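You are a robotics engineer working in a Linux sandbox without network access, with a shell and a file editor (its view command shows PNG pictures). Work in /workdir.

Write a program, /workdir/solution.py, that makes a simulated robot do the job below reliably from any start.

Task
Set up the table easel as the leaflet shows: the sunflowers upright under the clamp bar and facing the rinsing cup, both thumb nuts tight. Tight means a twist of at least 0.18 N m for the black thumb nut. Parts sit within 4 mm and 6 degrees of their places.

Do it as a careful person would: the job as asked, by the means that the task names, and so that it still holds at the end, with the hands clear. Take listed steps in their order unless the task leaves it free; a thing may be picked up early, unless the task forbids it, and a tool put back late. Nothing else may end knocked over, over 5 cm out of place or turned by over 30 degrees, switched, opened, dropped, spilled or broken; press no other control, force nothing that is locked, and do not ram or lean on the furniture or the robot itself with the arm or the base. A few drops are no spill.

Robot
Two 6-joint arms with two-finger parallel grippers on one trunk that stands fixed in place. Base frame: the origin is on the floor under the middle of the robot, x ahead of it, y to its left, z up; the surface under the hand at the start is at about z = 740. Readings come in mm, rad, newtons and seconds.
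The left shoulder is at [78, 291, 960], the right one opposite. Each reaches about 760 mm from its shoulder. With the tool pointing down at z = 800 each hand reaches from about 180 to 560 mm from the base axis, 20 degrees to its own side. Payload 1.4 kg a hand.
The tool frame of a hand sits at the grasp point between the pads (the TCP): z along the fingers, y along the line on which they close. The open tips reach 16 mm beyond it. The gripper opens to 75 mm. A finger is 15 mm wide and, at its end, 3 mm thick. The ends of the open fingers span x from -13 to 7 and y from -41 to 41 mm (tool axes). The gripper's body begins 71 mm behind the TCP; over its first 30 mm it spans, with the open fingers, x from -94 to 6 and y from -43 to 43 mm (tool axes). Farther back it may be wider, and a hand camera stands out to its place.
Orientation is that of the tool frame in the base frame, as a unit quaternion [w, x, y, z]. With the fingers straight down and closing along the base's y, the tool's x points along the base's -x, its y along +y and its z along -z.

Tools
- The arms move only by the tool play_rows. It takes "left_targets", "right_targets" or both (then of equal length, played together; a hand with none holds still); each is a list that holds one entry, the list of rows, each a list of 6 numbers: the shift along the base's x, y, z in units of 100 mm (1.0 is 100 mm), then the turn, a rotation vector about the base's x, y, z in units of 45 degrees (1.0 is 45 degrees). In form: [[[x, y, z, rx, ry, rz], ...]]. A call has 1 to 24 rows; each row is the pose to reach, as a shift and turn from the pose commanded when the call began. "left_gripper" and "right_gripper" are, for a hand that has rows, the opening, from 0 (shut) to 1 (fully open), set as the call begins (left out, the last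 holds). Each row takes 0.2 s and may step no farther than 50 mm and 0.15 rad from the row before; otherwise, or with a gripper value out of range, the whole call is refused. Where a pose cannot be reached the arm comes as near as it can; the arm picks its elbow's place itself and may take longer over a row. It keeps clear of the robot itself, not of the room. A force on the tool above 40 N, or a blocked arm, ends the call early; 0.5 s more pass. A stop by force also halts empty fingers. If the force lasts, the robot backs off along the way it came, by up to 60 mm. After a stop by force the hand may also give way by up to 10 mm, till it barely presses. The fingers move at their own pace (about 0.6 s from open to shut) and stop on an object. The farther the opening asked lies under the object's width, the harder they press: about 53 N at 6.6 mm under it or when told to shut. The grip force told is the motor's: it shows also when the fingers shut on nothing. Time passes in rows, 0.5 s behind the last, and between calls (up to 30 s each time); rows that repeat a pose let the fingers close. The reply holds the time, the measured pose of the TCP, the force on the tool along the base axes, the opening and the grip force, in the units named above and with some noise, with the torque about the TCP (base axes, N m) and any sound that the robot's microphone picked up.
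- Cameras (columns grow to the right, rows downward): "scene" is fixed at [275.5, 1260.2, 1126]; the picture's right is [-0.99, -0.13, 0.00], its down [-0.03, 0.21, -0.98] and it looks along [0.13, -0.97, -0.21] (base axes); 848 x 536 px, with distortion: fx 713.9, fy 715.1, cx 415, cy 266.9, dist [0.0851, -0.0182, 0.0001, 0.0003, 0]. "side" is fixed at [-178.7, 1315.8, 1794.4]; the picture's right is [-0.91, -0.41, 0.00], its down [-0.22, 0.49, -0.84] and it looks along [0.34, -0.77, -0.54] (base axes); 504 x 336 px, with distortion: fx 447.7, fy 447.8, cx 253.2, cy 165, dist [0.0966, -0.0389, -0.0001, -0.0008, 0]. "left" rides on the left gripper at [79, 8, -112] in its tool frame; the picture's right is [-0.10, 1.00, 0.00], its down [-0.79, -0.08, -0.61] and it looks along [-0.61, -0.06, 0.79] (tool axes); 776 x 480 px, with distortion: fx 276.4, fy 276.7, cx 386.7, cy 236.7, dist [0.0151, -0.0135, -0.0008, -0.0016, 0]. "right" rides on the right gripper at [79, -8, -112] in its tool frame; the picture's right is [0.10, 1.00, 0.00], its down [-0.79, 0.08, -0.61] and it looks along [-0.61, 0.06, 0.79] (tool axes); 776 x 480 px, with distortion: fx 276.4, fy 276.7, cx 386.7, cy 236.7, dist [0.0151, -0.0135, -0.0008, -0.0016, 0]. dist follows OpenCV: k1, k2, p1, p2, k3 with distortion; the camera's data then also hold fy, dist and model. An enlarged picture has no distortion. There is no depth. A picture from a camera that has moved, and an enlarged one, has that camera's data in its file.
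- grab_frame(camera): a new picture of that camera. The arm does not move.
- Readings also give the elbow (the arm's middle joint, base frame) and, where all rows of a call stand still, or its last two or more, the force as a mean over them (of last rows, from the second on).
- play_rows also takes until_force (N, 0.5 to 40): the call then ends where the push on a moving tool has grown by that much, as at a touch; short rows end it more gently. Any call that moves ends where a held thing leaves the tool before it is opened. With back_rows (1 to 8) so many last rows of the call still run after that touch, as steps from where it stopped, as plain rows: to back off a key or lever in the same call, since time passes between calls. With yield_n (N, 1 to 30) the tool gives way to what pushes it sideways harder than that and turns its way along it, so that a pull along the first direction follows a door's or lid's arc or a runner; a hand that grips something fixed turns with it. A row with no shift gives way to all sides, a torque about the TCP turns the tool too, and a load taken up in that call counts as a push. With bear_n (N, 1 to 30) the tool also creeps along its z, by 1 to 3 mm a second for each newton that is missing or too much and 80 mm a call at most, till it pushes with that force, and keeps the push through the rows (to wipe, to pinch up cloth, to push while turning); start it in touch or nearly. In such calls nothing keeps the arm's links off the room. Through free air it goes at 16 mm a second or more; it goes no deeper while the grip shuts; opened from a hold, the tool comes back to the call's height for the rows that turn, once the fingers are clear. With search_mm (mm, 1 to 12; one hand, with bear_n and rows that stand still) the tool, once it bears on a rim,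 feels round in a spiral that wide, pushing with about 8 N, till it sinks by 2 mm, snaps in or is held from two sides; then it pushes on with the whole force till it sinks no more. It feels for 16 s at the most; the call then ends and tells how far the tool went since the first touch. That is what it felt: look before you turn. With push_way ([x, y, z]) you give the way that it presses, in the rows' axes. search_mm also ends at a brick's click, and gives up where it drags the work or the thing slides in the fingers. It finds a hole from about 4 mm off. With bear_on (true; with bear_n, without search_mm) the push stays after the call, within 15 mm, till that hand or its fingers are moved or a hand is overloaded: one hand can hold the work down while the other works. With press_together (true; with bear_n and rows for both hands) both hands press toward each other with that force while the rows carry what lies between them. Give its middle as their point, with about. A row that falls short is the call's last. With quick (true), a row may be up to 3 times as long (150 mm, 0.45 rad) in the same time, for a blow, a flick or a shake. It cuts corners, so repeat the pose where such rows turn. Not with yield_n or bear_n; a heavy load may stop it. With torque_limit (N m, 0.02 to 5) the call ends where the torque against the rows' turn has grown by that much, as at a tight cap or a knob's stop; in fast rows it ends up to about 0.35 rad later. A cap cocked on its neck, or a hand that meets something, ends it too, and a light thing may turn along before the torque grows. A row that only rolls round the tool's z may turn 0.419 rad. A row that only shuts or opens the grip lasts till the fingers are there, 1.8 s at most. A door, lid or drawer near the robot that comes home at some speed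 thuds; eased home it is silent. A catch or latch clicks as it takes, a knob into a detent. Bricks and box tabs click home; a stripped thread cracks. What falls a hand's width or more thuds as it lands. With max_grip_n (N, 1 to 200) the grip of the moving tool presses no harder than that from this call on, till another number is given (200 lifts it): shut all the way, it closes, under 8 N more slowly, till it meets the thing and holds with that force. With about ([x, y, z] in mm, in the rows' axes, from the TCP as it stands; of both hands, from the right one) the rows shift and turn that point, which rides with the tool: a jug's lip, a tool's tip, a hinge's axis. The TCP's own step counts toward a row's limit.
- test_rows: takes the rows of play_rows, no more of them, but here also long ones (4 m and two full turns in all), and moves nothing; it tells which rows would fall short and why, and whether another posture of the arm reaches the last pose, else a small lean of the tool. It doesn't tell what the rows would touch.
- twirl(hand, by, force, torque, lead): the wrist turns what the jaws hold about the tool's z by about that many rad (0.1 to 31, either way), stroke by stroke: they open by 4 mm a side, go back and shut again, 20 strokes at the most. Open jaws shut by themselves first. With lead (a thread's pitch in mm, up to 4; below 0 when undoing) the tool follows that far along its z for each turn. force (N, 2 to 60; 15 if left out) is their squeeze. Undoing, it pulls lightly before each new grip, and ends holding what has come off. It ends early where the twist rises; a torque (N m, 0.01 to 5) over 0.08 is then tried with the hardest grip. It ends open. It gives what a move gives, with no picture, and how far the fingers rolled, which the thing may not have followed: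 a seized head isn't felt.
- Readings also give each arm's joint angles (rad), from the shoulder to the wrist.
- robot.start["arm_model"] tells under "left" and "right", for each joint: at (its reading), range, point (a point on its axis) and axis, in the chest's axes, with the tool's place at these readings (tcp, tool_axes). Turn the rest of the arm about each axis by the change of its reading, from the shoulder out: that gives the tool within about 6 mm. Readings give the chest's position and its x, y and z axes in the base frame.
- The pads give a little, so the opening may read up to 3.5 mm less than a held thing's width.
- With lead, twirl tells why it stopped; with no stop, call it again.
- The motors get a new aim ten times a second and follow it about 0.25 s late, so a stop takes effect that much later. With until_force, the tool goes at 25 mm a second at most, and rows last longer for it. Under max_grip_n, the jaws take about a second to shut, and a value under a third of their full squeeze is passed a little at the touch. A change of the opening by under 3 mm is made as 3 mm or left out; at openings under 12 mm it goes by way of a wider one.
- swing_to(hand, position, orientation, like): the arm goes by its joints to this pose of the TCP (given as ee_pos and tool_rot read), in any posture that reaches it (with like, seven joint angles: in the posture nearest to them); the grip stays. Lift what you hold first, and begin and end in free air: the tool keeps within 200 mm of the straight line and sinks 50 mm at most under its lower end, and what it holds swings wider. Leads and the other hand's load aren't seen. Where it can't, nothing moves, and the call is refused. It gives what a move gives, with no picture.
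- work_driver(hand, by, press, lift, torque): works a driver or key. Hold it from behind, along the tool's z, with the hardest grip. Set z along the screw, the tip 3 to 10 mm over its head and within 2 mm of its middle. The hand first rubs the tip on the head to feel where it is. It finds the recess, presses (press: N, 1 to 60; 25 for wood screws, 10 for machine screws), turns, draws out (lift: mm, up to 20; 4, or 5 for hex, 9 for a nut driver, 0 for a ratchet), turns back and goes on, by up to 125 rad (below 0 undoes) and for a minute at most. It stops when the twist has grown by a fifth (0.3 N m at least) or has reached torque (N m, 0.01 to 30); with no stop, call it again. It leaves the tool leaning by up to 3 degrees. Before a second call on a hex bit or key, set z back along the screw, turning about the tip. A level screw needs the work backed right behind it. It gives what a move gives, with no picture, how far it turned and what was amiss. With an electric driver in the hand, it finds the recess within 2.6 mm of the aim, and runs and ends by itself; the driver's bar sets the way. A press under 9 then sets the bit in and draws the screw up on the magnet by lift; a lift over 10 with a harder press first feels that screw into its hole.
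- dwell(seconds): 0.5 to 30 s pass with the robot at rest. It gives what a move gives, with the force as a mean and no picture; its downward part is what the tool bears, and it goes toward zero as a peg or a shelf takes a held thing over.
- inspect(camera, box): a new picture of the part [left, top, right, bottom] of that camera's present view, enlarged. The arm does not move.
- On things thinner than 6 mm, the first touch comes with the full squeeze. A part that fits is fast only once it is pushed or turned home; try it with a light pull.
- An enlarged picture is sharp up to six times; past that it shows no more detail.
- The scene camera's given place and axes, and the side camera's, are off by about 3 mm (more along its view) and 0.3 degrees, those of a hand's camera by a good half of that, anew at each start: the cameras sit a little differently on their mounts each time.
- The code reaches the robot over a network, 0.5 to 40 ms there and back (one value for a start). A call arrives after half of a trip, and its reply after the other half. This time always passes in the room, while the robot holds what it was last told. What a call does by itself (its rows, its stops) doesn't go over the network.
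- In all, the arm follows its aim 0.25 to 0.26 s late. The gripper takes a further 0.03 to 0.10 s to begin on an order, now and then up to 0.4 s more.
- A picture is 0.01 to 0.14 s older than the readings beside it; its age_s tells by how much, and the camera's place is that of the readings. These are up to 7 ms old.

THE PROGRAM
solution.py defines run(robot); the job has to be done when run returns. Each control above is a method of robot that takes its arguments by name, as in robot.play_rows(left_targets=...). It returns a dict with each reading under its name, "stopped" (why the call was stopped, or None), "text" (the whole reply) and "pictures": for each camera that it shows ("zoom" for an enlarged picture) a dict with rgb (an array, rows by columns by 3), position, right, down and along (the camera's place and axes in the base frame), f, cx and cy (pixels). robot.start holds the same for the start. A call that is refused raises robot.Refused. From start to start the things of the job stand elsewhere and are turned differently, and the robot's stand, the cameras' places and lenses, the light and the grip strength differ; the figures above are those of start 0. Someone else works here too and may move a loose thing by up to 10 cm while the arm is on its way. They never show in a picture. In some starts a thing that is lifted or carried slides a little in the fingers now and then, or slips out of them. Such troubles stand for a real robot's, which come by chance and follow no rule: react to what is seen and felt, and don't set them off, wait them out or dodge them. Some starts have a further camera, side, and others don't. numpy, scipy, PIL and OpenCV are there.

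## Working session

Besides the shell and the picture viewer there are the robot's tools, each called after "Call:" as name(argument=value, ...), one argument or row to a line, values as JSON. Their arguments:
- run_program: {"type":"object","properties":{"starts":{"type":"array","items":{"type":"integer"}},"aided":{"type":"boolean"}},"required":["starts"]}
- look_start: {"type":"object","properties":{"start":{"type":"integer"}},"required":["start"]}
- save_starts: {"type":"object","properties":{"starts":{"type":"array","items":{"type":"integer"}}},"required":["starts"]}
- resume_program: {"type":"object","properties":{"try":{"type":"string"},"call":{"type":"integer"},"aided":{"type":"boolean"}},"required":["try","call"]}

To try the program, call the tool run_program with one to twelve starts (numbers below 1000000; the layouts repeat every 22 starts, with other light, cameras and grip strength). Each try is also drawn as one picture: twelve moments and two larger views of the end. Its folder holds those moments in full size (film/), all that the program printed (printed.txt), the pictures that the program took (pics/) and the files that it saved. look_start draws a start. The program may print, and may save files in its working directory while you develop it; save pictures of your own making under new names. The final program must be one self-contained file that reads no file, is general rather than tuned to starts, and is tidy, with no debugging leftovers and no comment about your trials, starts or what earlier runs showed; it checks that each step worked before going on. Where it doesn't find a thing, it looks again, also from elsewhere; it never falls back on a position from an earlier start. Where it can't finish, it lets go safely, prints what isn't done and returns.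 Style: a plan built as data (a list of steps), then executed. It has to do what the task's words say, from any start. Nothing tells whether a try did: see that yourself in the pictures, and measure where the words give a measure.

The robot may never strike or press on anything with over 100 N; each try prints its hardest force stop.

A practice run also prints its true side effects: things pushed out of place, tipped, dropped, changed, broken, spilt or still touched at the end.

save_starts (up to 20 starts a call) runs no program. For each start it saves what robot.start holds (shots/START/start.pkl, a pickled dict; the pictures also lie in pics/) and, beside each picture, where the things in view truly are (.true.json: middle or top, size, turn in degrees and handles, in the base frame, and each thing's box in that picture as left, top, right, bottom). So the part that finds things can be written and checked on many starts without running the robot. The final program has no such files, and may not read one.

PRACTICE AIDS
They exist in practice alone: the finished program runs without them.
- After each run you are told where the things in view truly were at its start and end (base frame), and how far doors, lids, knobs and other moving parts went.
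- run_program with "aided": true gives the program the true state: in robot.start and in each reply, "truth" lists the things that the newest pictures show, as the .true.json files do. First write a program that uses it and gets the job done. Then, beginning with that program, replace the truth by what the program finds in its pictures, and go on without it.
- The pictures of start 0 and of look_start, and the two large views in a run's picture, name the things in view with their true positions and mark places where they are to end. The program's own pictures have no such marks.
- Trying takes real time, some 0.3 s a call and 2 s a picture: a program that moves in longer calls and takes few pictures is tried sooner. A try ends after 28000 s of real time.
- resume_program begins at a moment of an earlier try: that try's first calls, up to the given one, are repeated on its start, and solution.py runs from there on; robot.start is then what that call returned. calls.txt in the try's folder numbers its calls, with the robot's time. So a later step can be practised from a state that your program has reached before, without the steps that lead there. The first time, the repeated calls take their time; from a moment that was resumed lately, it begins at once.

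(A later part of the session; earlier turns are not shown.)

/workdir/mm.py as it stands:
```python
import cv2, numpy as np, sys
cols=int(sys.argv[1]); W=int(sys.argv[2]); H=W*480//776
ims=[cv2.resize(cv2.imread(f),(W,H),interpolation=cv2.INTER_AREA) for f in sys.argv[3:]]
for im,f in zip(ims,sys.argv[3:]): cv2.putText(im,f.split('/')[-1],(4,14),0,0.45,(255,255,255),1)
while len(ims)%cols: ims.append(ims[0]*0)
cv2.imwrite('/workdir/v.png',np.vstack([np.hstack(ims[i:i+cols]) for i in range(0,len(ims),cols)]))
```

```bash
cd /workdir; for s in 24 25 26 27 28 29 30 31 32 33 34 35; do echo "== $s"; grep -E "TURN|STOPPED|BUG" runs/024_start$s/log.txt | cut -c1-170 | tail -8; done | head -130
```

```text
== 24
     TURN 14 got 12.5 d [-1.59  0.15 -0.51] tilt 1.6 F [ 3.6 -3.2 13.7] M [-0.12  0.22  0.36] tw 0.38 w 26.0 
     TURN 16 got 14.4 d [-1.59  0.34 -0.36] tilt 1.9 F [ 2.9 -3.5 12.9] M [-0.1   0.22  0.28] tw 0.30 w 26.0 
     TURN 18 got 16.2 d [-1.78  0.51 -0.17] tilt 1.7 F [ 2.8 -4.4 12.1] M [0.1  0.21 0.29] tw 0.31 w 26.0 
     TURN 20 got 18.4 d [-1.94  0.25 -0.33] tilt 1.7 F [ 2.1 -4.1 12.6] M [-0.05  0.23  0.33] tw 0.35 w 26.0 
     TURN 22 got 20.0 d [-2.04  0.06 -0.68] tilt 1.6 F [-2.2 -5.8  8.9] M [0.21 0.13 0.34] tw 0.34 w 26.0 
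     TURN 24 got 21.9 d [-1.9   0.51 -0.22] tilt 1.5 F [ 1.7 -4.4 12.1] M [0.18 0.2  0.38] tw 0.40 w 26.0 
     TURN 26 got 24.1 d [-2.17  0.36 -0.14] tilt 1.4 F [ 3.6 -4.8 12.9] M [0.07 0.27 0.45] tw 0.48 w 26.0 
     TURN 28 got 26.2 d [-2.14  0.49 -0.01] tilt 1.4 F [ 2.3 -5.6 12.7] M [0.13 0.28 0.48] tw 0.51 w 26.0 
== 25
     TURN 12 got 10.3 d [-1.05 -1.35  0.82] tilt 1.0 F [-0.5 -5.2 11.1] M [-0.29 -0.04  0.42] tw 0.44 w 26.4 
     TURN 14 got 12.0 d [-1.06 -1.12  0.89] tilt 1.2 F [-0.7 -4.1 12.4] M [-0.3   0.04  0.39] tw 0.40 w 26.4 
     TURN 16 got 14.0 d [-1.16 -1.25  0.73] tilt 1.2 F [-1.8 -4.6 11.8] M [-0.28  0.01  0.42] tw 0.43 w 26.4 
     TURN 18 got 15.7 d [-1.34 -1.75  0.75] tilt 1.1 F [-1.3 -4.  13.1] M [-0.18 -0.11  0.43] tw 0.44 w 26.4 
     TURN 20 got 17.7 d [-1.62 -2.49  1.12] tilt 1.0 F [-2.1 -4.9 10.6] M [-0.15 -0.16  0.35] tw 0.37 w 26.4 
     TURN 22 got 19.2 d [-1.72 -3.17  0.92] tilt 0.9 F [-1.  -3.3 10.8] M [-0.18 -0.19  0.35] tw 0.36 w 26.4 
     TURN 24 got 21.1 d [-2.01 -3.96  1.09] tilt 1.1 F [ 0.8 -4.1 12.3] M [-0.22  0.06  0.53] tw 0.55 w 26.4 
     TURN 26 got 22.8 d [-2.1  -4.38  1.11] tilt 1.1 F [ 1.2 -3.9 12.2] M [-0.15  0.01  0.64] tw 0.66 w 26.4 
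== 26
     TURN 18 got 15.8 d [1.   5.08 0.08] tilt 2.1 F [ 2.  -3.7 11.6] M [0.11 0.08 0.29] tw 0.30 w 26.4 
     TURN 20 got 17.9 d [1.09 5.24 0.28] tilt 2.3 F [ 2.3 -2.4 11.1] M [0.03 0.01 0.31] tw 0.32 w 26.4 
     TURN 22 got 19.7 d [1.65 5.74 0.24] tilt 2.0 F [ 1.3 -2.8 11.6] M [-0.03  0.02  0.28] tw 0.28 w 26.4 
     TURN 24 got 21.9 d [1.7  5.83 0.29] tilt 2.0 F [ 2.8 -1.6 11.9] M [0.08 0.05 0.3 ] tw 0.31 w 26.4 
     TURN 26 got 23.7 d [1.7  6.5  0.19] tilt 2.0 F [ 0.6 -2.4 10.9] M [-0.04  0.05  0.2 ] tw 0.20 w 26.4 
     TURN 32 got 29.6 d [2.19 6.8  0.15] tilt 2.3 F [ 2.1 -2.  10.8] M [-0.02  0.09  0.35] tw 0.35 w 26.0 
     TURN 34 got 31.2 d [2.15 6.72 0.03] tilt 2.2 F [-0.7 -2.7 10.9] M [-0.04  0.13  0.55] tw 0.55 w 26.0 
     TURN 36 got 33.5 d [2.32 7.07 0.25] tilt 2.1 F [ 3.8 -2.4 12.4] M [0.03 0.16 0.47] tw 0.47 w 26.0 
== 27
     TURN 24 got 21.6 d [ 0.   -6.33  1.89] tilt 1.9 F [ 1.6 -1.5 11.1] M [ 0.02 -0.1   0.28] tw 0.28 w 26.4 
     TURN 26 got 23.8 d [-0.05 -6.2   1.96] tilt 2.1 F [ 2.1 -1.8 11. ] M [-0.04 -0.04  0.28] tw 0.28 w 26.2 
     TURN 28 got 25.4 d [ 0.04 -6.39  2.08] tilt 2.1 F [ 1.7 -2.4 11.5] M [ 0.   -0.04  0.35] tw 0.35 w 26.1 
     TURN 30 got 27.3 d [-0.04 -6.95  2.12] tilt 2.3 F [ 3.5 -2.7 10.2] M [-0.06  0.09  0.45] tw 0.45 w 25.9 
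     TURN 32 got 29.2 d [-0.25 -6.52  1.93] tilt 2.0 F [-1.2 -2.3 10.1] M [-0.08 -0.09  0.39] tw 0.39 w 25.9 
     TURN 34 got 31.3 d [-0.3  -6.51  2.09] tilt 2.3 F [-0.6 -1.5  9.9] M [-0.14 -0.06  0.38] tw 0.38 w 25.9 
     TURN 36 got 32.9 d [-0.55 -6.78  2.12] tilt 2.0 F [ 2.7 -1.5 11.4] M [-0.12  0.09  0.58] tw 0.58 w 25.9 
     TURN 38 got 34.9 d [-0.43 -7.1   1.96] tilt 1.9 F [ 0.8 -1.8 10.1] M [-0.07  0.01  0.5 ] tw 0.50 w 25.9 
== 28
     TURN 104 got 103.8 d [ 3.06 -1.09  0.26] tilt 0.9 F [-4.1 -4.8  5.1] M [ 0.13 -0.18  0.27] tw 0.30 w 26.4 
     TURN 105 got 104.3 d [ 2.85 -1.54 -0.1 ] tilt 0.8 F [-1.9 -1.4  8.6] M [ 0.11 -0.01  0.19] tw 0.20 w 26.4 
     TURN 6 got 4.4 d [ 0.51  2.07 -0.83] tilt 0.9 F [ 4.8 -0.2  7.4] M [-0.01  0.02  0.24] tw 0.26 w 27.0 
     TURN 8 got 5.9 d [ 1.27  1.56 -2.18] tilt 1.1 F [-1.7 -1.7 10.4] M [-0.1  -0.01  0.22] tw 0.22 w 27.0 
     TURN 14 got 11.6 d [ 1.53  3.07 -0.78] tilt 1.3 F [ 3.8 -1.4  7.4] M [ 0.12 -0.11  0.4 ] tw 0.42 w 27.0 
     TURN 16 got 13.1 d [ 1.84  1.5  -1.59] tilt 1.4 F [ 3.  -1.2 12.3] M [-0.22  0.14  0.42] tw 0.44 w 27.0 
     TURN 18 got 15.5 d [ 3.21  2.23 -1.91] tilt 1.5 F [ 3.7 -3.3 12. ] M [-0.2   0.12  0.56] tw 0.58 w 27.0 
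     TURN 20 got 17.0 d [ 4.11  2.76 -1.81] tilt 1.4 F [ 2.6 -2.6 12. ] M [-0.03  0.04  0.44] tw 0.45 w 27.0 
== 29
     TURN 50 got 47.7 d [-0.22 -3.48  0.1 ] tilt 0.6 F [-2.  -0.1 10.3] M [ 0.   -0.02  0.34] tw 0.35 w 26.2 
     TURN 52 got 49.6 d [-0.27 -3.37  0.24] tilt 0.8 F [-1.8 -0.1 10.1] M [ 0.   -0.04  0.36] tw 0.37 w 26.2 
     TURN 54 got 51.3 d [ 0.02 -3.1   0.39] tilt 0.7 F [-4.6  1.9  7.2] M [ 0.01 -0.07  0.4 ] tw 0.42 w 26.0 
     TURN 56 got 53.6 d [ 0.01 -3.27  0.28] tilt 0.9 F [-4.8  1.8  7.3] M [ 0.02 -0.11  0.44] tw 0.46 w 26.0 
     TURN 58 got 55.1 d [-0.24 -3.    0.41] tilt 0.9 F [-2.8  1.9  9.5] M [ 0.03 -0.05  0.4 ] tw 0.41 w 26.0 
     TURN 60 got 57.2 d [-0.26 -3.35  0.52] tilt 0.8 F [-3.9  1.   9.8] M [ 0.01 -0.15  0.43] tw 0.45 w 26.0 
     TURN 62 got 59.1 d [ 0.15 -3.06  0.42] tilt 0.9 F [-5.1  0.8  6.9] M [ 0.08 -0.15  0.47] tw 0.50 w 26.0 
     TURN 64 got 61.4 d [-0.03 -3.42  0.4 ] tilt 1.0 F [-3.7  1.6  6.9] M [ 0.03 -0.13  0.5 ] tw 0.52 w 26.0 
== 30
   STOPPED stopped in row 5 (right hand): the held thing left the tool; the commanded pose is now the measured one | aim [ 16.  32.  64.  43.  31. 113.] is [ 6. 25. 89. 3
== 31
     TURN 32 got 28.6 d [2.8  9.73 1.73] tilt 2.7 F [ 0.9 -0.9 11. ] M [-0.11 -0.08  0.32] tw 0.32 w 26.2 
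     TURN 34 got 30.7 d [ 3.15 10.92  1.86] tilt 2.4 F [ 1.9 -0.7 10.7] M [-0.06 -0.04  0.38] tw 0.37 w 26.2 
     TURN 36 got 32.0 d [ 3.13 11.1   1.8 ] tilt 2.7 F [-1.  -1.2 10.4] M [-0.02 -0.11  0.45] tw 0.46 w 26.2 
     TURN 38 got 34.6 d [ 4.19 10.76  1.82] tilt 2.5 F [ 1.2  0.8 10.6] M [-0.03 -0.11  0.34] tw 0.33 w 26.2 
     TURN 40 got 35.9 d [ 4.41 11.53  1.74] tilt 2.4 F [ 1.2 -0.2 11.2] M [-0.06 -0.16  0.43] tw 0.42 w 26.2 
     TURN 42 got 37.8 d [ 4.9  11.55  1.79] tilt 2.5 F [ 0.8 -1.1 11.1] M [-0.06 -0.12  0.38] tw 0.38 w 26.2 
     TURN 44 got 40.1 d [ 4.95 12.06  2.07] tilt 2.6 F [ 2.1 -0.8 10.8] M [-0.05 -0.09  0.53] tw 0.52 w 26.2 
     TURN 46 got 41.7 d [ 4.87 12.17  2.13] tilt 2.7 F [ 1.5 -0.5 10. ] M [-0.04 -0.11  0.5 ] tw 0.49 w 26.2 
== 32
     TURN 6 got 5.2 d [-1.48 -0.28  0.92] tilt 1.2 F [-1.3 -4.   7.9] M [0.04 0.   0.31] tw 0.33 w 25.8 
     TURN 8 got 6.6 d [-1.51  0.38  0.64] tilt 1.7 F [-0.8 -3.6 10.5] M [0.01 0.1  0.31] tw 0.33 w 25.8 
     TURN 10 got 8.8 d [-1.61  0.88  0.68] tilt 1.5 F [-1.  -4.2 11.5] M [0.07 0.21 0.32] tw 0.34 w 25.8 
     TURN 12 got 11.1 d [-1.74  0.31  0.63] tilt 1.6 F [-3.6 -4.2 11.6] M [0.13 0.07 0.33] tw 0.35 w 25.8 
     TURN 14 got 12.2 d [-1.69  0.77  0.61] tilt 1.5 F [-3.5 -3.7 11.6] M [ 0.14 -0.02  0.37] tw 0.38 w 25.8 
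     TURN 16 got 14.6 d [-1.62  1.02  0.77] tilt 1.5 F [-2.7 -3.8 11.4] M [0.17 0.   0.4 ] tw 0.42 w 25.8 
     TURN 18 got 16.6 d [-1.48  0.78  0.73] tilt 1.4 F [-2.9 -3.5 11.7] M [ 0.23 -0.02  0.45] tw 0.47 w 25.8 
     TURN 20 got 18.3 d [-1.44  0.96  0.82] tilt 1.4 F [-3.  -4.9 13.9] M [0.19 0.12 0.54] tw 0.56 w 25.8 
== 33
     TURN 10 got 8.1 d [ 1.44 -4.77  1.26] tilt 2.0 F [ 2.9 -2.7 10.7] M [-0.02  0.08  0.21] tw 0.22 w 26.1 
     TURN 16 got 14.3 d [ 1.23 -4.83  2.01] tilt 2.0 F [ 6.5 -0.9  8.6] M [0.05 0.12 0.44] tw 0.45 w 25.9 
     TURN 18 got 15.5 d [ 1.11 -5.27  1.21] tilt 2.1 F [ 3.6 -2.4 11.7] M [-0.09  0.16  0.37] tw 0.38 w 25.9 
     TURN 20 got 17.7 d [ 1.23 -5.42  1.54] tilt 1.8 F [ 5.  -1.7 12.7] M [-0.07  0.17  0.5 ] tw 0.51 w 25.9 
     TURN 22 got 19.4 d [ 0.87 -5.36  1.26] tilt 1.9 F [ 2.4 -3.1 12.6] M [-0.16  0.1   0.44] tw 0.45 w 25.9 
     TURN 24 got 21.3 d [ 0.92 -5.24  1.42] tilt 2.1 F [ 2.1 -2.1 11.4] M [-0.09  0.06  0.44] tw 0.45 w 25.9 
     TURN 26 got 23.3 d [ 1.2  -5.65  1.47] tilt 2.0 F [ 4.7 -1.4 11.8] M [-0.07  0.24  0.57] tw 0.58 w 25.9 
     TURN 28 got 25.1 d [ 0.93 -5.89  1.34] tilt 2.0 F [ 2.  -2.1 11.4] M [-0.09  0.11  0.5 ] tw 0.50 w 25.9 
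== 34
     TURN 16 got 14.4 d [ 0.06 -4.64  2.38] tilt 2.1 F [ 1.3 -2.8 11.4] M [ 0.03 -0.09  0.17] tw 0.17 w 26.2 
     TURN 22 got 20.4 d [ 0.23 -4.51  3.05] tilt 2.1 F [ 3.9 -1.9  8. ] M [ 0.06 -0.01  0.33] tw 0.34 w 26.0 
     TURN 24 got 22.3 d [ 0.15 -5.89  2.43] tilt 1.9 F [ 1.5 -3.1 12.7] M [-0.05 -0.03  0.33] tw 0.33 w 26.0 
     TURN 26 got 24.0 d [ 0.07 -6.01  2.53] tilt 1.7 F [ 3.6 -2.2 11.7] M [-0.06  0.07  0.4 ] tw 0.41 w 26.0 
     TURN 28 got 26.3 d [ 0.04 -6.02  2.45] tilt 1.8 F [ 1.3 -2.7 11.2] M [-0.05  0.02  0.4 ] tw 0.40 w 26.0 
     TURN 30 got 27.9 d [-0.03 -5.61  2.62] tilt 1.9 F [-1.  -3.   9.1] M [ 0.03 -0.06  0.45] tw 0.45 w 26.0 
     TURN 32 got 29.9 d [ 0.17 -5.88  2.87] tilt 1.8 F [ 4.1 -3.2 12. ] M [0.   0.16 0.53] tw 0.54 w 26.0 
     TURN 34 got 31.9 d [ 0.1  -6.06  2.88] tilt 1.6 F [ 3.5 -2.2 11.6] M [0.08 0.03 0.59] tw 0.59 w 26.0 
== 35
     TURN 38 got 36.6 d [ 0.7   6.21 -0.45] tilt 1.6 F [-1.4 -3.3  9.5] M [0.09 0.24 0.36] tw 0.37 w 26.0 
     TURN 40 got 38.1 d [ 0.72  6.49 -0.39] tilt 1.6 F [-0.7 -3.1 10.3] M [-0.02  0.18  0.31] tw 0.31 w 26.0 
     TURN 42 got 39.9 d [ 0.53  6.74 -0.42] tilt 1.6 F [-0.2 -2.   9.6] M [-0.03  0.12  0.32] tw 0.32 w 26.0 
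     TURN 44 got 42.0 d [ 0.49  6.81 -0.43] tilt 1.5 F [-0.3 -0.4  9.3] M [0.   0.08 0.35] tw 0.35 w 26.0 
     TURN 46 got 44.0 d [ 0.67  6.76 -0.39] tilt 1.6 F [-0.1 -2.2 10.3] M [-0.07  0.12  0.39] tw 0.39 w 26.0 
     TURN 48 got 45.8 d [ 0.73  6.78 -0.31] tilt 1.7 F [-0.5 -1.  10.9] M [-0.07  0.07  0.41] tw 0.41 w 26.0 
     TURN 50 got 47.6 d [ 0.78  6.61 -0.28] tilt 1.7 F [ 0.2 -1.9 11.2] M [-0.1   0.01  0.48] tw 0.48 w 26.0 
     TURN 52 got 49.6 d [ 0.62  6.38 -0.16] tilt 1.8 F [ 0.2 -1.8 10.4] M [-0.09  0.    0.46] tw 0.46 w 26.0 
```

```bash
cd /workdir; ls runs/024_start30 | tail -n +80 | tr '\n' ' '; echo; grep -n -E "STOPPED" runs/024_start30/log.txt | cut -c1-80; awk '/STOPPED/{f=1} f' runs/024_start30/log.txt | cut -c1-190 | head -70
```

```text
o0202.jpg o0211.jpg o0220.jpg o0221.jpg o0225.jpg o0229.jpg o0232.jpg o0233.jpg o0235.jpg o0244.jpg o0245.jpg o0248.jpg o0249.jpg o0251.jpg o0259.jpg o0260.jpg o0263.jpg o0264.jpg o0266.jpg o0274.jpg o0275.jpg o0279.jpg o0280.jpg o0282.jpg o0293.jpg o0294.jpg o0298.jpg o0302.jpg o0305.jpg o0306.jpg o0308.jpg o0317.jpg o0318.jpg o0322.jpg o0323.jpg o0325.jpg o0333.jpg o0334.jpg o0338.jpg o0341.jpg o0342.jpg o0344.jpg o0355.jpg o0356.jpg o0360.jpg o0361.jpg o0363.jpg o0371.jpg o0372.jpg o0376.jpg o0377.jpg o0379.jpg o0387.jpg o0388.jpg o0391.jpg o0392.jpg o0394.jpg o0402.jpg o0403.jpg o0407.jpg over_post1.pkl over_post2.pkl printed.txt solution.py step00.pkl step01.pkl step02.pkl step03.pkl step04.pkl step05.pkl stop0181.pkl 
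245:   STOPPED stopped in row 5 (right hand): the held thing left the tool; the 
   STOPPED stopped in row 5 (right hand): the held thing left the tool; the commanded pose is now the measured one | aim [ 16.  32.  64.  43.  31. 113.] is [ 6. 25. 89. 34. 35. 98.] raw [0.0
     grip 64 -> 63.7 0.0N t 240.5
[182 240s 806r] lose ledge
slide the ledge down the uprights: the ledge slipped out of the fingers
[182 240s 806r] recover 1
     see 186 left head:0.94 nut2:0.95
     see 186 right foot:0.95 head:0.75 leaflet:0.71 canvas:0.53 cup:0.88 nut2:0.67
     see 186 scene foot:0.86 post1:0.67 post2:0.61 block:0.78 clamp:0.92 head:0.80 leaflet:0.55 canvas:0.92 cup:0.92 nut1:0.67 nut2:0.72
     see 186 side foot:0.71 post2:0.60 block:0.58 clamp:0.69 head:0.58 leaflet:0.98 canvas:0.86 cup:0.73 nut2:0.66
   scanned: foot[383,95,760]102 leaflet[784,-99,872]-91 canvas[582,-308,811]-92 block[581,-307,749]-92 ledge:? post1[371,31,873]102 post2[346,147,873]101 clamp[383,-443,749]-59 head[514,456,
     see 193 left head:0.94 nut2:0.95
     see 193 right foot:0.96 head:0.70 leaflet:0.71 canvas:0.08 cup:0.89 nut2:0.67
     see 193 scene foot:0.86 post1:0.68 post2:0.63 block:0.81 clamp:0.91 head:0.80 leaflet:0.55 canvas:0.67 cup:0.92 nut1:0.67 nut2:0.74
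     see 193 side foot:0.74 post2:0.64 block:0.53 clamp:0.68 head:0.58 leaflet:0.97 canvas:0.94 cup:0.71 nut2:0.62
   scanned: foot[383,95,760]102 leaflet[784,-99,872]-91 canvas[582,-308,811]-92 block[581,-307,749]-92 ledge:? post1[371,31,873]102 post2[346,147,873]101 clamp[383,-443,749]-59 head[513,456,
     see 202 left foot:0.91 post1:0.89 post2:0.93 block:0.58 head:1.00 leaflet:0.85 canvas:0.97 cup:0.85
     see 202 right foot:0.96 post1:0.81 post2:0.80 block:0.82 head:0.93 leaflet:1.00 canvas:0.94 cup:0.81 nut2:0.85
     see 202 scene foot:0.87 post1:0.66 post2:0.60 block:0.82 clamp:0.90 head:0.80 leaflet:0.58 canvas:0.60 cup:0.87 nut1:0.67 nut2:0.72
     see 202 side foot:0.77 post1:0.66 post2:0.72 block:0.51 clamp:0.69 head:0.60 leaflet:0.98 canvas:0.96 cup:0.75 nut1:0.70 nut2:0.64
   scanned: foot[383,95,760]102 leaflet[783,-99,872]-91 canvas[582,-307,811]-92 block[581,-307,749]-92 ledge:? post1[371,31,873]102 post2[346,148,873]101 clamp[383,-442,749]-59 head[513,456,
     see 211 left foot:0.97 head:0.60 leaflet:0.94 cup:0.95 nut2:0.95
     see 211 right foot:0.97 block:0.82 clamp:0.97 leaflet:0.97 canvas:0.65 cup:1.00
     see 211 scene foot:0.86 post1:0.65 post2:0.64 block:0.82 clamp:0.90 head:0.80 leaflet:0.59 canvas:0.59 cup:0.86 nut1:0.61 nut2:0.81
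     see 211 side foot:0.78 post1:0.65 post2:0.70 block:0.52 clamp:0.70 head:0.61 leaflet:0.97 canvas:0.95 cup:0.74 nut1:0.70 nut2:0.64
   scanned: foot[383,96,760]102 leaflet[784,-98,872]-91 canvas[582,-307,811]-92 block[582,-307,749]-92 ledge:? post1[371,31,873]102 post2[346,149,873]101 clamp[383,-442,749]-59 head[513,456,
     see 220 left foot:1.00 post1:0.86 block:0.66 clamp:0.89 leaflet:0.75 canvas:0.99 cup:0.89
     see 220 right foot:0.98 post1:0.95 post2:0.88 block:0.76 head:0.80 leaflet:1.00 canvas:0.95 cup:0.82 nut1:0.93
     see 220 scene foot:0.86 post1:0.63 post2:0.64 block:0.82 clamp:0.91 head:0.80 leaflet:0.59 canvas:0.75 cup:0.90 nut1:0.55 nut2:0.64
     see 220 side foot:0.78 post1:0.65 post2:0.70 block:0.49 clamp:0.69 head:0.57 leaflet:0.98 canvas:0.91 cup:0.74 nut1:0.70 nut2:0.65
     see 221 left ledge:0.79
     see 221 right ledge:0.98
     see 221 scene ledge:0.85
     see 221 side ledge:0.81
   scanned: foot[384,95,760]102 leaflet[784,-99,872]-91 canvas[583,-308,811]-92 block[582,-308,749]-92 ledge[544,-181,761]57 post1[372,31,873]102 post2[347,148,873]101 clamp[383,-443,749]-59
[221 279s 1287r] SITE ([359.  90. 740.] 102) -> ([359.  90. 740.] 102) score -87.2 evals 66 ledge:-40.0 canvas:-2.6 clamp:-1.0 head:-0.8 nut1:-1.0 nut2:-0.8 cup:-1.0
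slide the ledge down the uprights: found no way to take the ledge to its place
[221 279s 1287r] recover 2
     see 225 left foot:0.17 post1:0.76 ledge:0.76 block:0.83 clamp:0.93 leaflet:0.77 canvas:0.97 cup:0.76
     see 225 right foot:0.78 post1:0.91 post2:0.94 ledge:0.84 block:0.46 head:0.90 leaflet:0.73 canvas:0.24 cup:0.80 nut1:0.94
     see 225 scene foot:0.87 post1:0.65 post2:0.66 ledge:0.84 block:0.87 clamp:0.91 head:0.78 leaflet:0.59 canvas:0.80 cup:0.87 nut1:0.55
     see 225 side foot:0.77 post1:0.65 post2:0.70 ledge:0.82 block:0.49 clamp:0.69 head:0.57 leaflet:0.98 canvas:0.93 cup:0.75 nut1:0.70 nut2:0.66
   scanned: foot[382,96,760]102 leaflet[783,-98,872]-91 canvas[581,-307,811]-92 block[581,-306,749]-92 ledge[543,-179,761]57 post1[370,32,873]102 post2[345,149,873]101 clamp[382,-441,749]-59
[225 279s 1712r] SITE ([358.  91. 740.] 102) -> ([358.  91. 740.] 102) score -90.5 evals 85 ledge:-40.0 canvas:-2.7 clamp:-1.5 head:-1.3 nut1:-1.2 nut2:-1.5 cup:-2.3
slide the ledge down the uprights: found no way to take the ledge to its place
[225 279s 1712r] recover 3
     see 229 left foot:0.45 post1:0.79 ledge:0.78 block:0.85 clamp:0.95 leaflet:0.72 canvas:0.99 cup:0.77
     see 229 right foot:0.87 post1:0.85 post2:0.85 ledge:0.79 block:0.60 head:0.89 leaflet:0.72 canvas:0.18 cup:0.92 nut1:0.93
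     see 229 scene foot:0.86 post1:0.64 post2:0.66 ledge:0.87 block:0.86 clamp:0.91 head:0.81 leaflet:0.59 canvas:0.84 cup:0.90 nut1:0.55 nut2:0.81
     see 229 side foot:0.77 post1:0.66 post2:0.70 ledge:0.83 block:0.51 clamp:0.69 head:0.57 leaflet:0.98 canvas:0.91 cup:0.74 nut1:0.70 nut2:0.66
   scanned: foot[382,97,760]102 leaflet[782,-97,872]-91 canvas[581,-306,811]-92 block[580,-306,749]-92 ledge[542,-179,761]57 post1[370,32,873]102 post2[345,150,873]101 clamp[381,-441,749]-59
[229 279s 2123r] SITE ([357.  91. 740.] 102) -> ([350. -50. 740.] 90) score -93.2 evals 82 ledge:-40.0 canvas:-2.9 clamp:-1.1 head:-1.8 nut1:-2.9 nut2:-1.6 cup:-1.4
[229 279s 2123r] move_foot <right pad [-95.   0.  32.] z [ 0.8  0.  -0.6] tilt 0 s -2.1> arr(15, 4, 4)
[230 378s 2162r] grasp foot <right pad [-95.   0.  32.] z [ 0.8  0.  -0.6] tilt 0 s -2.1>
     see 232 right foot:0.97 post1:1.00 head:0.69 cup:0.91 nut1:0.66 nut2:0.57
     see 233 scene foot:0.96 post1:0.95 post2:0.78 ledge:0.59 cup:0.97 nut1:0.98
     see 235 right foot:0.98 post1:1.00 head:0.86 cup:0.94 nut1:0.73
     settle 0.40 
     grip 0 -> 43.7 55.8N t 383.5
   shut 43.7 55.8
     bear 2 1N 
[240 388s 2192r] release right None
     bear 1 -0N 
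     grip 58 -> 57.7 0.0N t 389.5
     see 244 right foot:0.98 post1:1.00 ledge:0.59 head:0.92 leaflet:0.93 cup:0.85 nut2:0.77
     see 245 scene foot:0.95 post1:0.94 post2:0.53 ledge:0.85 block:0.59 clamp:1.00 cup:0.94 nut1:0.84
[245 391s 2575r] SITE ([344. -45. 740.] 91) -> ([350. -50. 740.] 90) score -92.0 evals 77 ledge:-40.0 canvas:-2.4 clamp:-1.4 head:-1.3 nut1:-2.1 nut2:-0.9 cup:-2.3
[245 391s 2575r] move_foot <right pad [-95.   0.  32.] z [ 0.8  0.  -0.6] tilt 0 s -2.1> arr(15, 4, 4)
[246 422s 2620r] grasp foot <right pad [-95.   0.  32.] z [ 0.8  0.  -0.6] tilt 0 s -2.1>
     see 248 right foot:0.98 post1:1.00 ledge:0.86 head:0.75 leaflet:0.93 cup:0.77 nut1:1.00 nut2:0.70
     see 249 scene foot:0.96 post1:0.95 post2:0.46 ledge:0.93 block:0.63 clamp:1.00 cup:0.96 nut1:0.87
```

View /workdir/runs/024_start30/film.png

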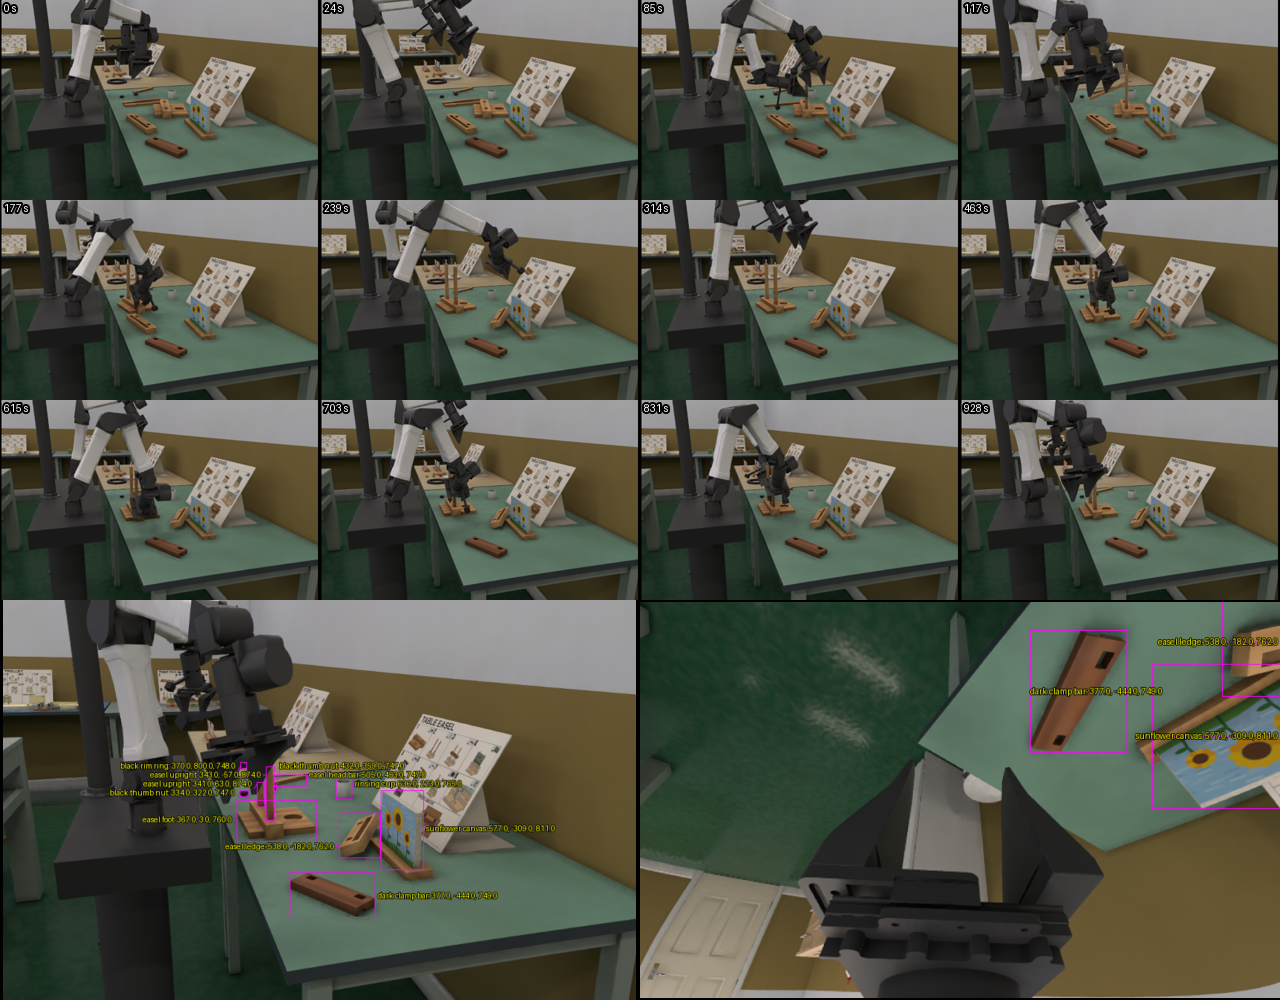

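```bash
cd /workdir; python3 mm.py 2 1700 runs/024_start30/o0220.jpg runs/024_start30/o0221.jpg; cat src/i_tfind.py
```

```text
# ---------------------------------------------------------------- finding the parts

MAP_CELL, MAP_CORNER, MAP_SIZE = 3.0, np.array([150.0, -690.0]), (460, 290)
ROUGH = np.diag(doubt((6.0, 6.0, 5.0), (2.5, 2.5, 3.0)) ** 2)
CANVAS_RISE = 6.0
Guess = namedtuple("Guess", "score backing pose outline picture")


def map_points(level):
    y, x = np.indices(MAP_SIZE) * MAP_CELL
    return np.dstack([x + MAP_CORNER[0], y + MAP_CORNER[1], np.full(MAP_SIZE, TABLE + level)])


class Outline:
    """The footprint of a part that rests on the table in one way."""

    def __init__(self, kind, turn):
        shape, rest = SHAPES[kind], pose(R=rot(turn))
        bodies = [apply(rest, solid.corners) for solid in shape.solids[:2 if kind == "post" else None]]
        lo, hi = np.vstack(bodies).min(0), np.vstack(bodies).max(0)
        shift, top = -np.r_[(lo + hi)[:2] / 2, lo[2]], hi[2] - lo[2]
        self.rest, self.bodies = shifted(rest, shift), [corners + shift for corners in bodies]
        self.paint = dict(nut="black", cup="grey").get(kind, "wood")
        self.levels = (1, PLATE_TOP) if kind == "foot" else (0.3 * top, top - 1)
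        upright = kind in ("nut", "cup") and abs(rest[2, 2]) > 0.9
        self.headings = np.arange(0, 1 if upright else 360 if kind == "foot" else 180, 5) * DEG
        self.flips = (0.0,) if upright or kind in ("foot", "head", "block") else (0.0, math.pi)
        self.half = int(np.linalg.norm(np.vstack(self.bodies)[:, :2], axis=1).max() / MAP_CELL) + 6

    def template(self, heading):
        inside = np.zeros((2 * self.half + 1,) * 2, np.uint8)
        for corners in self.bodies:
            cells = (corners @ rot(EZ * heading).T)[:, :2] / MAP_CELL + self.half
            cv2.fillConvexPoly(inside, cv2.convexHull(np.rint(cells * 16).astype(np.int32)), 1, shift=4)
        ring = (cv2.distanceTransform(1 - inside, cv2.DIST_L2, 3) < 4.2) & (inside == 0)
        return (inside / inside.sum() - ring / ring.sum()).astype(np.float32)

    def scores(self, picture, mask):
        """A map for each heading: up to 1 for the paint within the outline, and 1 for its lack around it."""
        column = np.min([picture.mapped(mask, level) for level in self.levels], axis=0)
        for heading in self.headings:
            yield cv2.filter2D(column, -1, self.template(heading), borderType=cv2.BORDER_CONSTANT)


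class Face:
    """The same for a standing part that is known by one flat face, given by its lower and upper middles."""

    headings, flips = np.arange(0, 360, 5) * DEG, (0.0,)

    def __init__(self, paint, half, low, high, front=-1, rise=0.0):
        self.paint, self.front, self.rest = paint, front, pose(rise * EZ)
        low, high = np.array(low) + rise * EZ, np.array(high) + rise * EZ
        step, across = 9.0 * unit(high - low), np.linspace(9.0 - half, half - 9.0, 5)
        inside, outside = [(x, 1 / 15) for x in across], [(x, -1 / 16) for x in across]
        sides = [(x, -1 / 16) for x in (-half - 9.0, half + 9.0)]
        self.rows = [(low - step, outside), (high + step, outside)]
        self.rows += [(middle, inside + sides) for middle in (low + step, (low + high) / 2, high - step)]

    def scores(self, picture, mask):
        rim, sight = 100, picture.world.camera(picture.camera)[:3, 3] - map_points(0.0)
        levels = [np.pad(picture.mapped(mask, middle[2]), rim) for middle, _ in self.rows]
        for heading in self.headings:
            total, R = np.zeros(MAP_SIZE, np.float32), rot(EZ * heading)
            for level, (middle, points) in zip(levels, self.rows):
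                for x, weight in points:
                    i, j = np.rint((R @ (middle + x * EX))[:2] / MAP_CELL).astype(int) + rim
                    total += weight * level[j:j + MAP_SIZE[0], i:i + MAP_SIZE[1]]
            yield total * (sight @ R[:, 1] * self.front > -60.0)


OUTLINES = dict({kind: [Outline(kind, turn) for turn in turns] for kind, turns in RESTS.items()},
                leaflet=[Face("paper", 210.0, (0, 0, 2.0), (0, 152, 264.0))],
                canvas=[Face("sky", 90.0, (0, -7.5, 22), (0, -7.5, 130), -1, CANVAS_RISE),
                        Face("paper", 90.0, (0, 7.5, 12), (0, 7.5, 130), 1, CANVAS_RISE)])


def blobs(mask, least, convex=True):
    """The outlines of a mask's patches of at least so many pixels, the largest first."""
    contours = cv2.findContours(mask.astype(np.uint8), cv2.RETR_EXTERNAL, cv2.CHAIN_APPROX_SIMPLE)[0]
    contours = [c for c in sorted(contours, key=cv2.contourArea, reverse=True) if cv2.contourArea(c) >= least]
    return [cv2.convexHull(c) for c in contours] if convex else contours


def filled(outlines, size):
    mask = np.zeros(size, np.uint8)
    for outline in outlines:
        cv2.fillPoly(mask, [outline], 1)
    return mask


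class Picture:
    """A view's colours, sorted into kinds of paint and laid out as maps of the table."""

    def __init__(self, world, view, camera):
        self.world, self.view, self.camera = world, view, camera
        rgb = view.smooth + 6.0
        tones = np.dstack([np.log(rgb[..., 0] / rgb[..., 1]), np.log(rgb[..., 2] / rgb[..., 1]), np.log(rgb.mean(-1))])
        samples = self.mapped(tones, 0.0)[60:-60, 50:150].reshape(-1, 3)
        samples = samples[samples[:, 0] < -0.1]
        table = np.median(samples, axis=0) if len(samples) > 200 else np.array([-0.23, -0.13, 4.7])
        red, blue, light = np.moveaxis(tones - table, -1, 0)
        coloured, wood = (np.hypot(red, blue) - 0.1) / 0.05, (red - blue - 0.4) / 0.12
        grey, sky = np.minimum(coloured, -wood), (blue - red > 0.06) & (light > -0.3)
        paper, sky = (cv2.morphologyEx(mask.astype(np.uint8), cv2.MORPH_CLOSE, np.ones((5, 5), np.uint8))
                      for mask in ((grey > 0) & (light > -0.15) & ~sky, sky))
        paints = dict(wood=wood, grey=grey, black=np.minimum(-wood, (-0.42 - light) / 0.12),
                      table=np.minimum(-coloured, (light + 0.35) / 0.1), sky=2.0 * filled(blobs(sky, 60), red.shape) - 1,
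                      paper=2.0 * filled(blobs(paper, 400, convex=False), red.shape) - 1)
        self.paints = {name: np.clip(mask, -1, 1).astype(np.float32) for name, mask in paints.items()}

    def mapped(self, image, level):
        """An image as it falls on the level plane at this height over the table; 0 where it shows nothing."""
        P = apply(inv(self.world.camera(self.camera)), map_points(level).reshape(-1, 3))
        uv = np.where(self.view.shows(P)[:, None], self.view.project(P), -9.0).astype(np.float32).reshape(MAP_SIZE + (2,))
        return cv2.remap(image, uv[..., 0], uv[..., 1], cv2.INTER_LINEAR)

    def table(self):
        """Map cells at the rim of the largest patch of bare table."""
        bare = cv2.erode((self.mapped(self.paints["table"], 0.0) > 0).astype(np.uint8), np.ones((5, 5), np.uint8))
        return blobs(bare, 1500)[:1]

    def uncovered(self):
        """Where the picture shows neither the robot nor a part that is known already."""
        free, back = np.ones(self.view.rgb.shape[:2], np.uint8), inv(self.world.camera(self.camera))
        for owner, bodies in self.world.screens(self.camera).items():
            for solid, T, grow in bodies if getattr(owner, "kind", None) != "block" else ():
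                P = apply(back @ T, solid.corners * (grow if solid is BALL else 1.0))
                if (P[:, 2] > 5).sum() > 2:
                    cv2.fillConvexPoly(free, cv2.convexHull(self.view.project(P[P[:, 2] > 5]).astype(np.int32)), 0)
        return cv2.erode(free, np.ones((3, 3), np.uint8))

    def ratings(self, outline):
        """For each map cell: the outline's best score there, and at which heading."""
        best, headings = np.zeros(MAP_SIZE, np.float32), np.zeros(MAP_SIZE)
        for heading, scores in zip(outline.headings, outline.scores(self, self.paints[outline.paint] * self.uncovered())):
            headings[scores > best] = heading
            np.maximum(best, scores, out=best)
        return best, headings


def guesses(outline, pictures, table):
    """The best spots for an outline in each picture, with the backing that the other pictures give them."""
    ratings, found = [picture.ratings(outline) for picture in pictures], []
    for picture, (scores, headings) in zip(pictures, ratings):
        left = scores * table
        for _ in range(3):
            j, i = np.unravel_index(left.argmax(), MAP_SIZE)
            near = [other[max(j - 5, 0):j + 6, max(i - 5, 0):i + 6].max() for other, _ in ratings if other is not scores]
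            if left[j, i] > 0.6:
                T = flat_pose(*(MAP_CORNER + MAP_CELL * np.array([i, j])), headings[j, i])
                found.append(Guess(float(left[j, i]), sum(max(score - 0.8, 0.0) for score in near), T, outline, picture))
            left[max(j - 10, 0):j + 11, max(i - 10, 0):i + 11] = 0.0
    return found


class Finder:
    def __init__(self, rig):
        self.rig, self.world, self.patches = rig, rig.world, []

    def scan(self, cameras, thorough=False):
        """Take pictures and look in them for every part whose place is not known; if thorough, also for fallen ones."""
        world, views = self.world, [(self.rig.picture(camera), camera) for camera in cameras]
        fits = [world.see(view, camera) for view, camera in views]
        for part in world.present():
            some = [fit[part.name] for fit in fits if part.name in fit]
            if part.parent is None and some and max(fit.found for fit in some) < 0.4 and max(fit.expected for fit in some) > 12:
                part.sure = False
        pictures = [Picture(world, view, camera) for view, camera in views]
        self.patches += [patch for picture in pictures for patch in picture.table()]
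        table = filled([cv2.convexHull(np.vstack(self.patches))] if self.patches else [], MAP_SIZE)
        for part in world.parts.values():
            hidden_block = part.kind == "block" and not world.parts["canvas"].sure
            if part.sure or world.carrier(part) or hidden_block or part.parent and not thorough:
                continue
            if self.find(part, pictures, OUTLINES[part.kind][:None if thorough or part.dropped else 1], table):
                found = [part] + self.under(part)
                for view, camera in views:
                    world.see(view, camera, found)

    def rim(self):
        """Points on the table: where things stand, and well within the bare patch on which three pictures agree."""
        votes = sum((filled([patch], MAP_SIZE) for patch in self.patches), np.zeros(MAP_SIZE))
        inner = blobs(cv2.erode((votes > 2).astype(np.uint8), np.ones((15, 15), np.uint8)), 1500)[:1]
        return np.vstack([apply(self.world.place(part), part.shape.corners)[:, :2] for part in self.world.present()]
                         + [MAP_CORNER + MAP_CELL * cells[:, 0] for cells in inner])

    def under(self, part):
        """The canvas stands on its block."""
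        block = self.world.parts["block"]
        if part.kind != "canvas":
            return []
        self.world.put(block, None, flat_pose(*part.local[:2, 3], yaw_of(part.local)), doubt((8, 4, 0.05), (0.02, 0.02, 2)))
        return [block]

    def trials(self, part, guess, view):
        """Fits of a guess's possible poses to a view, the best first, each as (share found, pose)."""
        world, camera = self.world, guess.picture.camera
        bodies, results = besides(world.screens(camera), part), []
        for flip in guess.outline.flips:
            T = guess.pose @ flat_pose(0, 0, flip, 0) @ guess.outline.rest
            fit = align(view, world.camera(camera), part.shape, T, self.leeway(part), bodies + self.stand(part, T))
            results.append((fit.found * fit.expected / (fit.expected + 1.0) if fit else 0.0, T))
        return sorted(results, key=lambda result: -result[0])

    @staticmethod
    def leeway(part):
        return ROUGH * dict(leaflet=6, canvas=2).get(part.kind, 1)

    @staticmethod
    def stand(part, T):
        return [(SHAPES["block"].solids[0], shifted(T, -CANVAS_RISE * EZ), 0.0)] if part.kind == "canvas" else []

    def find(self, part, pictures, outlines, table):
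        """Try the likeliest spots for a part, each in an enlarged picture."""
        world, spots = self.world, [guess for outline in outlines for guess in guesses(outline, pictures, table)]
        spots = sorted(spots, key=lambda guess: -guess.score - 0.5 * guess.backing)[:3 + 2 * len(outlines)]
        ranks = [self.trials(part, guess, guess.picture.view)[0][0] + 0.4 * guess.score + 0.1 * guess.backing for guess in spots]
        for k in np.argsort(ranks)[::-1][:3]:
            guess, camera = spots[k], spots[k].picture.camera
            corners = apply(inv(world.camera(camera)) @ guess.pose @ guess.outline.rest,
                            part.shape.middle + (part.shape.corners - part.shape.middle) * (1 + 25 / part.shape.radius))
            box = world.lens[camera].box(corners)
            if ranks[k] < 0.9 or box is None:
                continue
            view = self.rig.picture(camera, box)
            alike = [g for g in spots if g.picture is guess.picture and np.linalg.norm((g.pose - guess.pose)[:3, 3]) < 20]
            found, T = max((trial for g in alike for trial in self.trials(part, g, view)), key=lambda trial: trial[0])
            if found > (0.5 if part.kind == "leaflet" else 0.64) and found + 0.4 * guess.score + 0.1 * guess.backing > 1.2:
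                self.adopt(part, T, view, camera)
                return True
        return False

    def adopt(self, part, T, view, camera):
        world, askew = self.world, 2.5 * part.dropped
        world.put(part, None, T, doubt((0.02, 0.02, 0.3), (2.0, 0.1, 0.02)) if part.kind == "canvas" else doubt(0.05, 0.02))
        world.loosen(part, doubt((25, 25, askew), (askew, askew, 6)), pose(apply(T, part.shape.middle)))
        J, fit = world.fit(view, camera, part, {**world.screens(camera), "stand": self.stand(part, T)}, self.leeway(part))
        if fit:
            world.take_in(part, J, fit)
```

View /workdir/v.png

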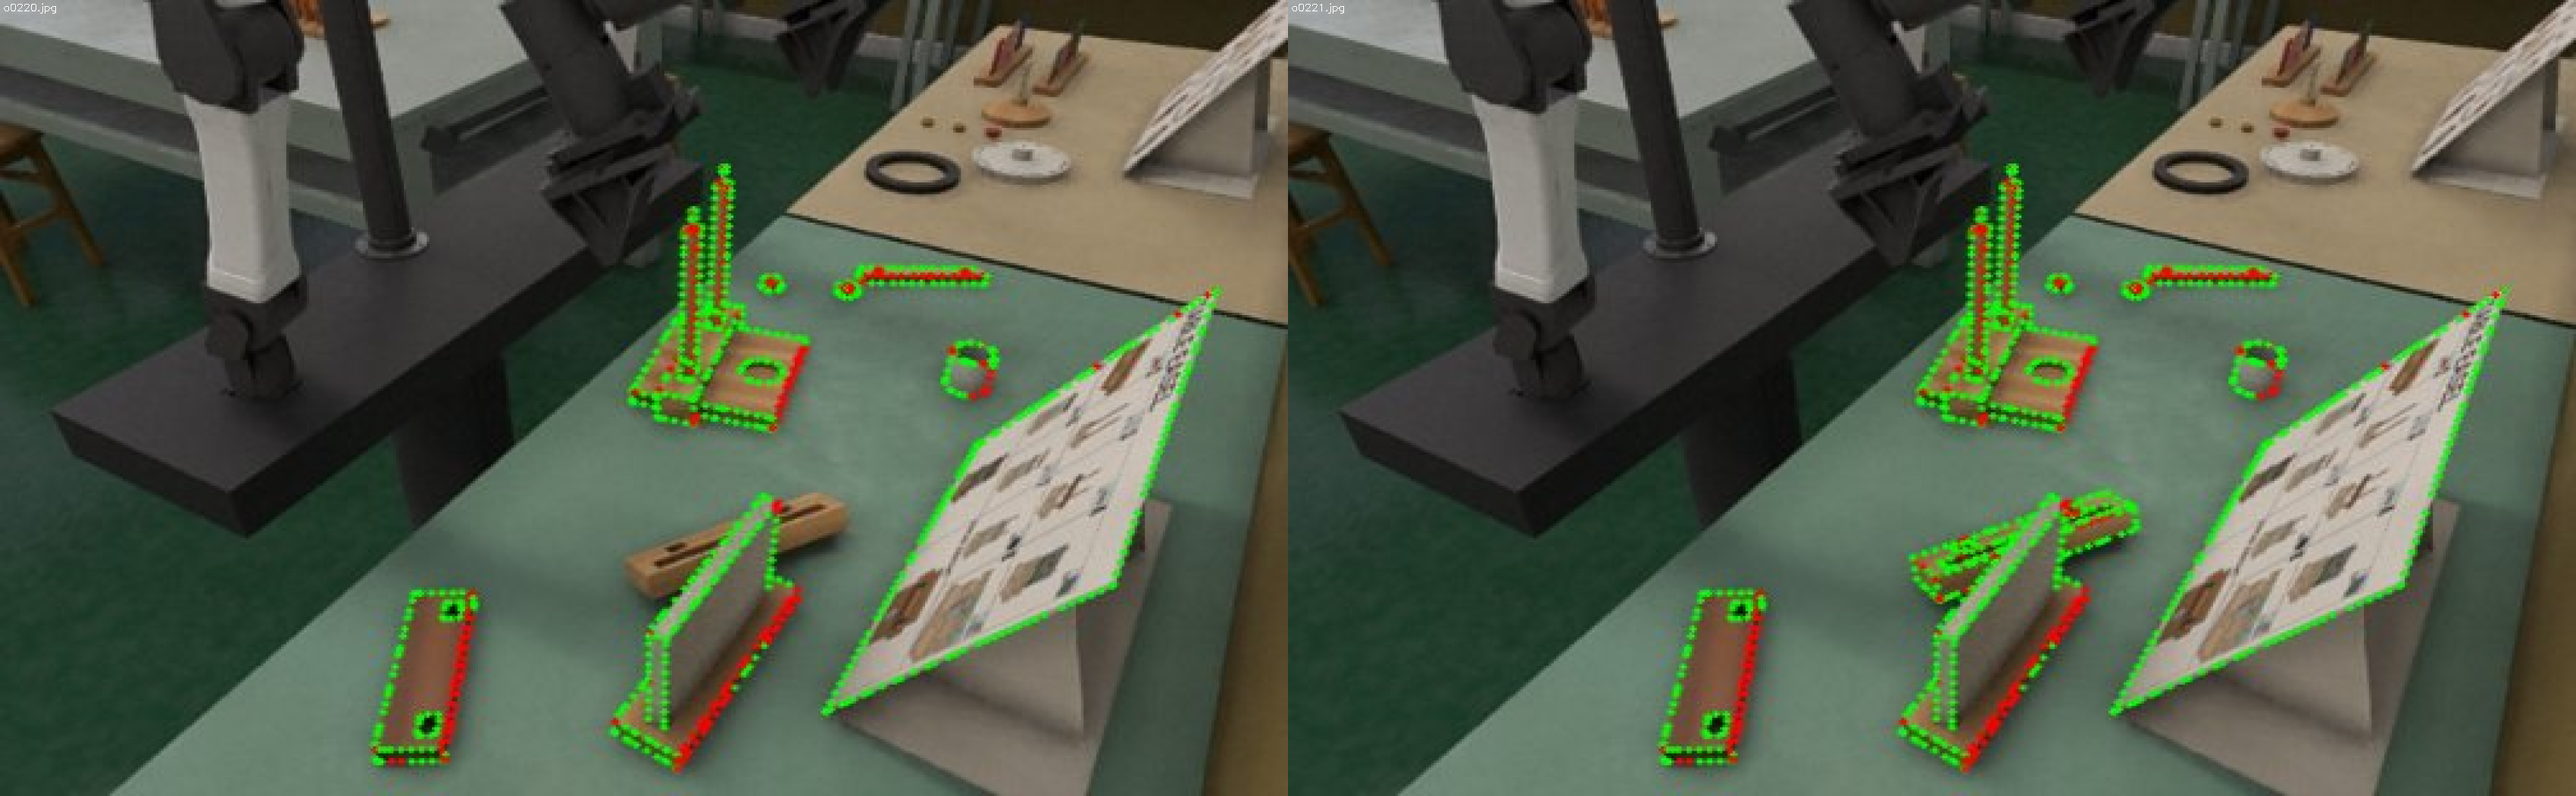

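```bash
cd /workdir; ls runs | sed 's/_.*//' | sort | uniq -c | tr '\n' ' '; echo; grep -l "left the tool\|slipped out" runs/*/log.txt | while read f; do echo "$f: $(grep -h 'slipped out' $f | cut -c1-90 | tr '\n' '|') => $(tail -n 3 $f | grep -E 'set up|Not done' | cut -c1-50)"; done; cat mk.py; cat t38.py
```

```text
      1 002       1 003       1 004       3 005       3 006       1 007       1 008       2 009       1 010       1 011       1 012       1 013       1 014       1 015       3 016       1 017       8 018       9 019      10 020       1 021      12 023      12 024 
runs/020_start3/log.txt: tighten the first thumb nut: the nut slipped out of the fingers| => 
runs/020_start5/log.txt: put the head bar on the studs: the head slipped out of the fingers| => 
runs/023_start9/log.txt: put the second upright into the foot: the post slipped out of the fingers|put the second upright into the foot: the post slipped out of the fingers| => 
runs/024_start25/log.txt: put the second upright into the foot: the post slipped out of the fingers| => 
runs/024_start30/log.txt: slide the ledge down the uprights: the ledge slipped out of the fingers| => 
import sys, os, io, contextlib
from mock import *
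from solution import *
def job_at(n, k, d='/tmp/mk%d'):
    m=Mock(n%22); job,_=S.restore(m, (d%n)+f'/step{k:02d}.pkl'); S.RIG[0],S.HANDS[0],S.JOB[0]=job.rig,job.hands,job
    os.chdir('/tmp'); return job
quiet=lambda: contextlib.redirect_stdout(io.StringIO())
from t21 import *
out=sys.stdout
for n in map(int,sys.argv[1:]):
  for name,k,o in (('post1',2,1),('post2',3,1),('cup',10,1),('head',8,1),('ledge',5,1)):
    job=job_at(n,k); w=job.world; p=w.parts[name]
    m=apply(p.local,p.shape.middle); ax=p.local[:3,2 if p.kind=='post' else 0]
    p.local=flat_pose(m[0],m[1],math.atan2(ax[1],ax[0]))@OUTLINES[p.kind][o].rest
    if p.kind=='post': p.local=flat_pose(m[0],m[1],math.atan2(ax[1],ax[0]))@OUTLINES[p.kind][o].rest
    step=next(s for s in PLAN if s.part==name and s.action in (Job.fit,Job.screw))
    sys.stdout=open(f'/tmp/t38_{n}_{name}.log','w',buffering=1); t=time.time()
    S.ATTEMPTS=2; ok=job.carry_out(step); sys.stdout=out
    L=open(f'/tmp/t38_{n}_{name}.log').read().split('\n')
    print(n,name,ok,round(time.time()-t),[l[l.index(']')+2:][:60] for l in L if '] grasp' in l or '] haul' in l][:4],[l[-50:] for l in L if l.startswith(step.text) or 'BUG' in l][:1],flush=True)
```

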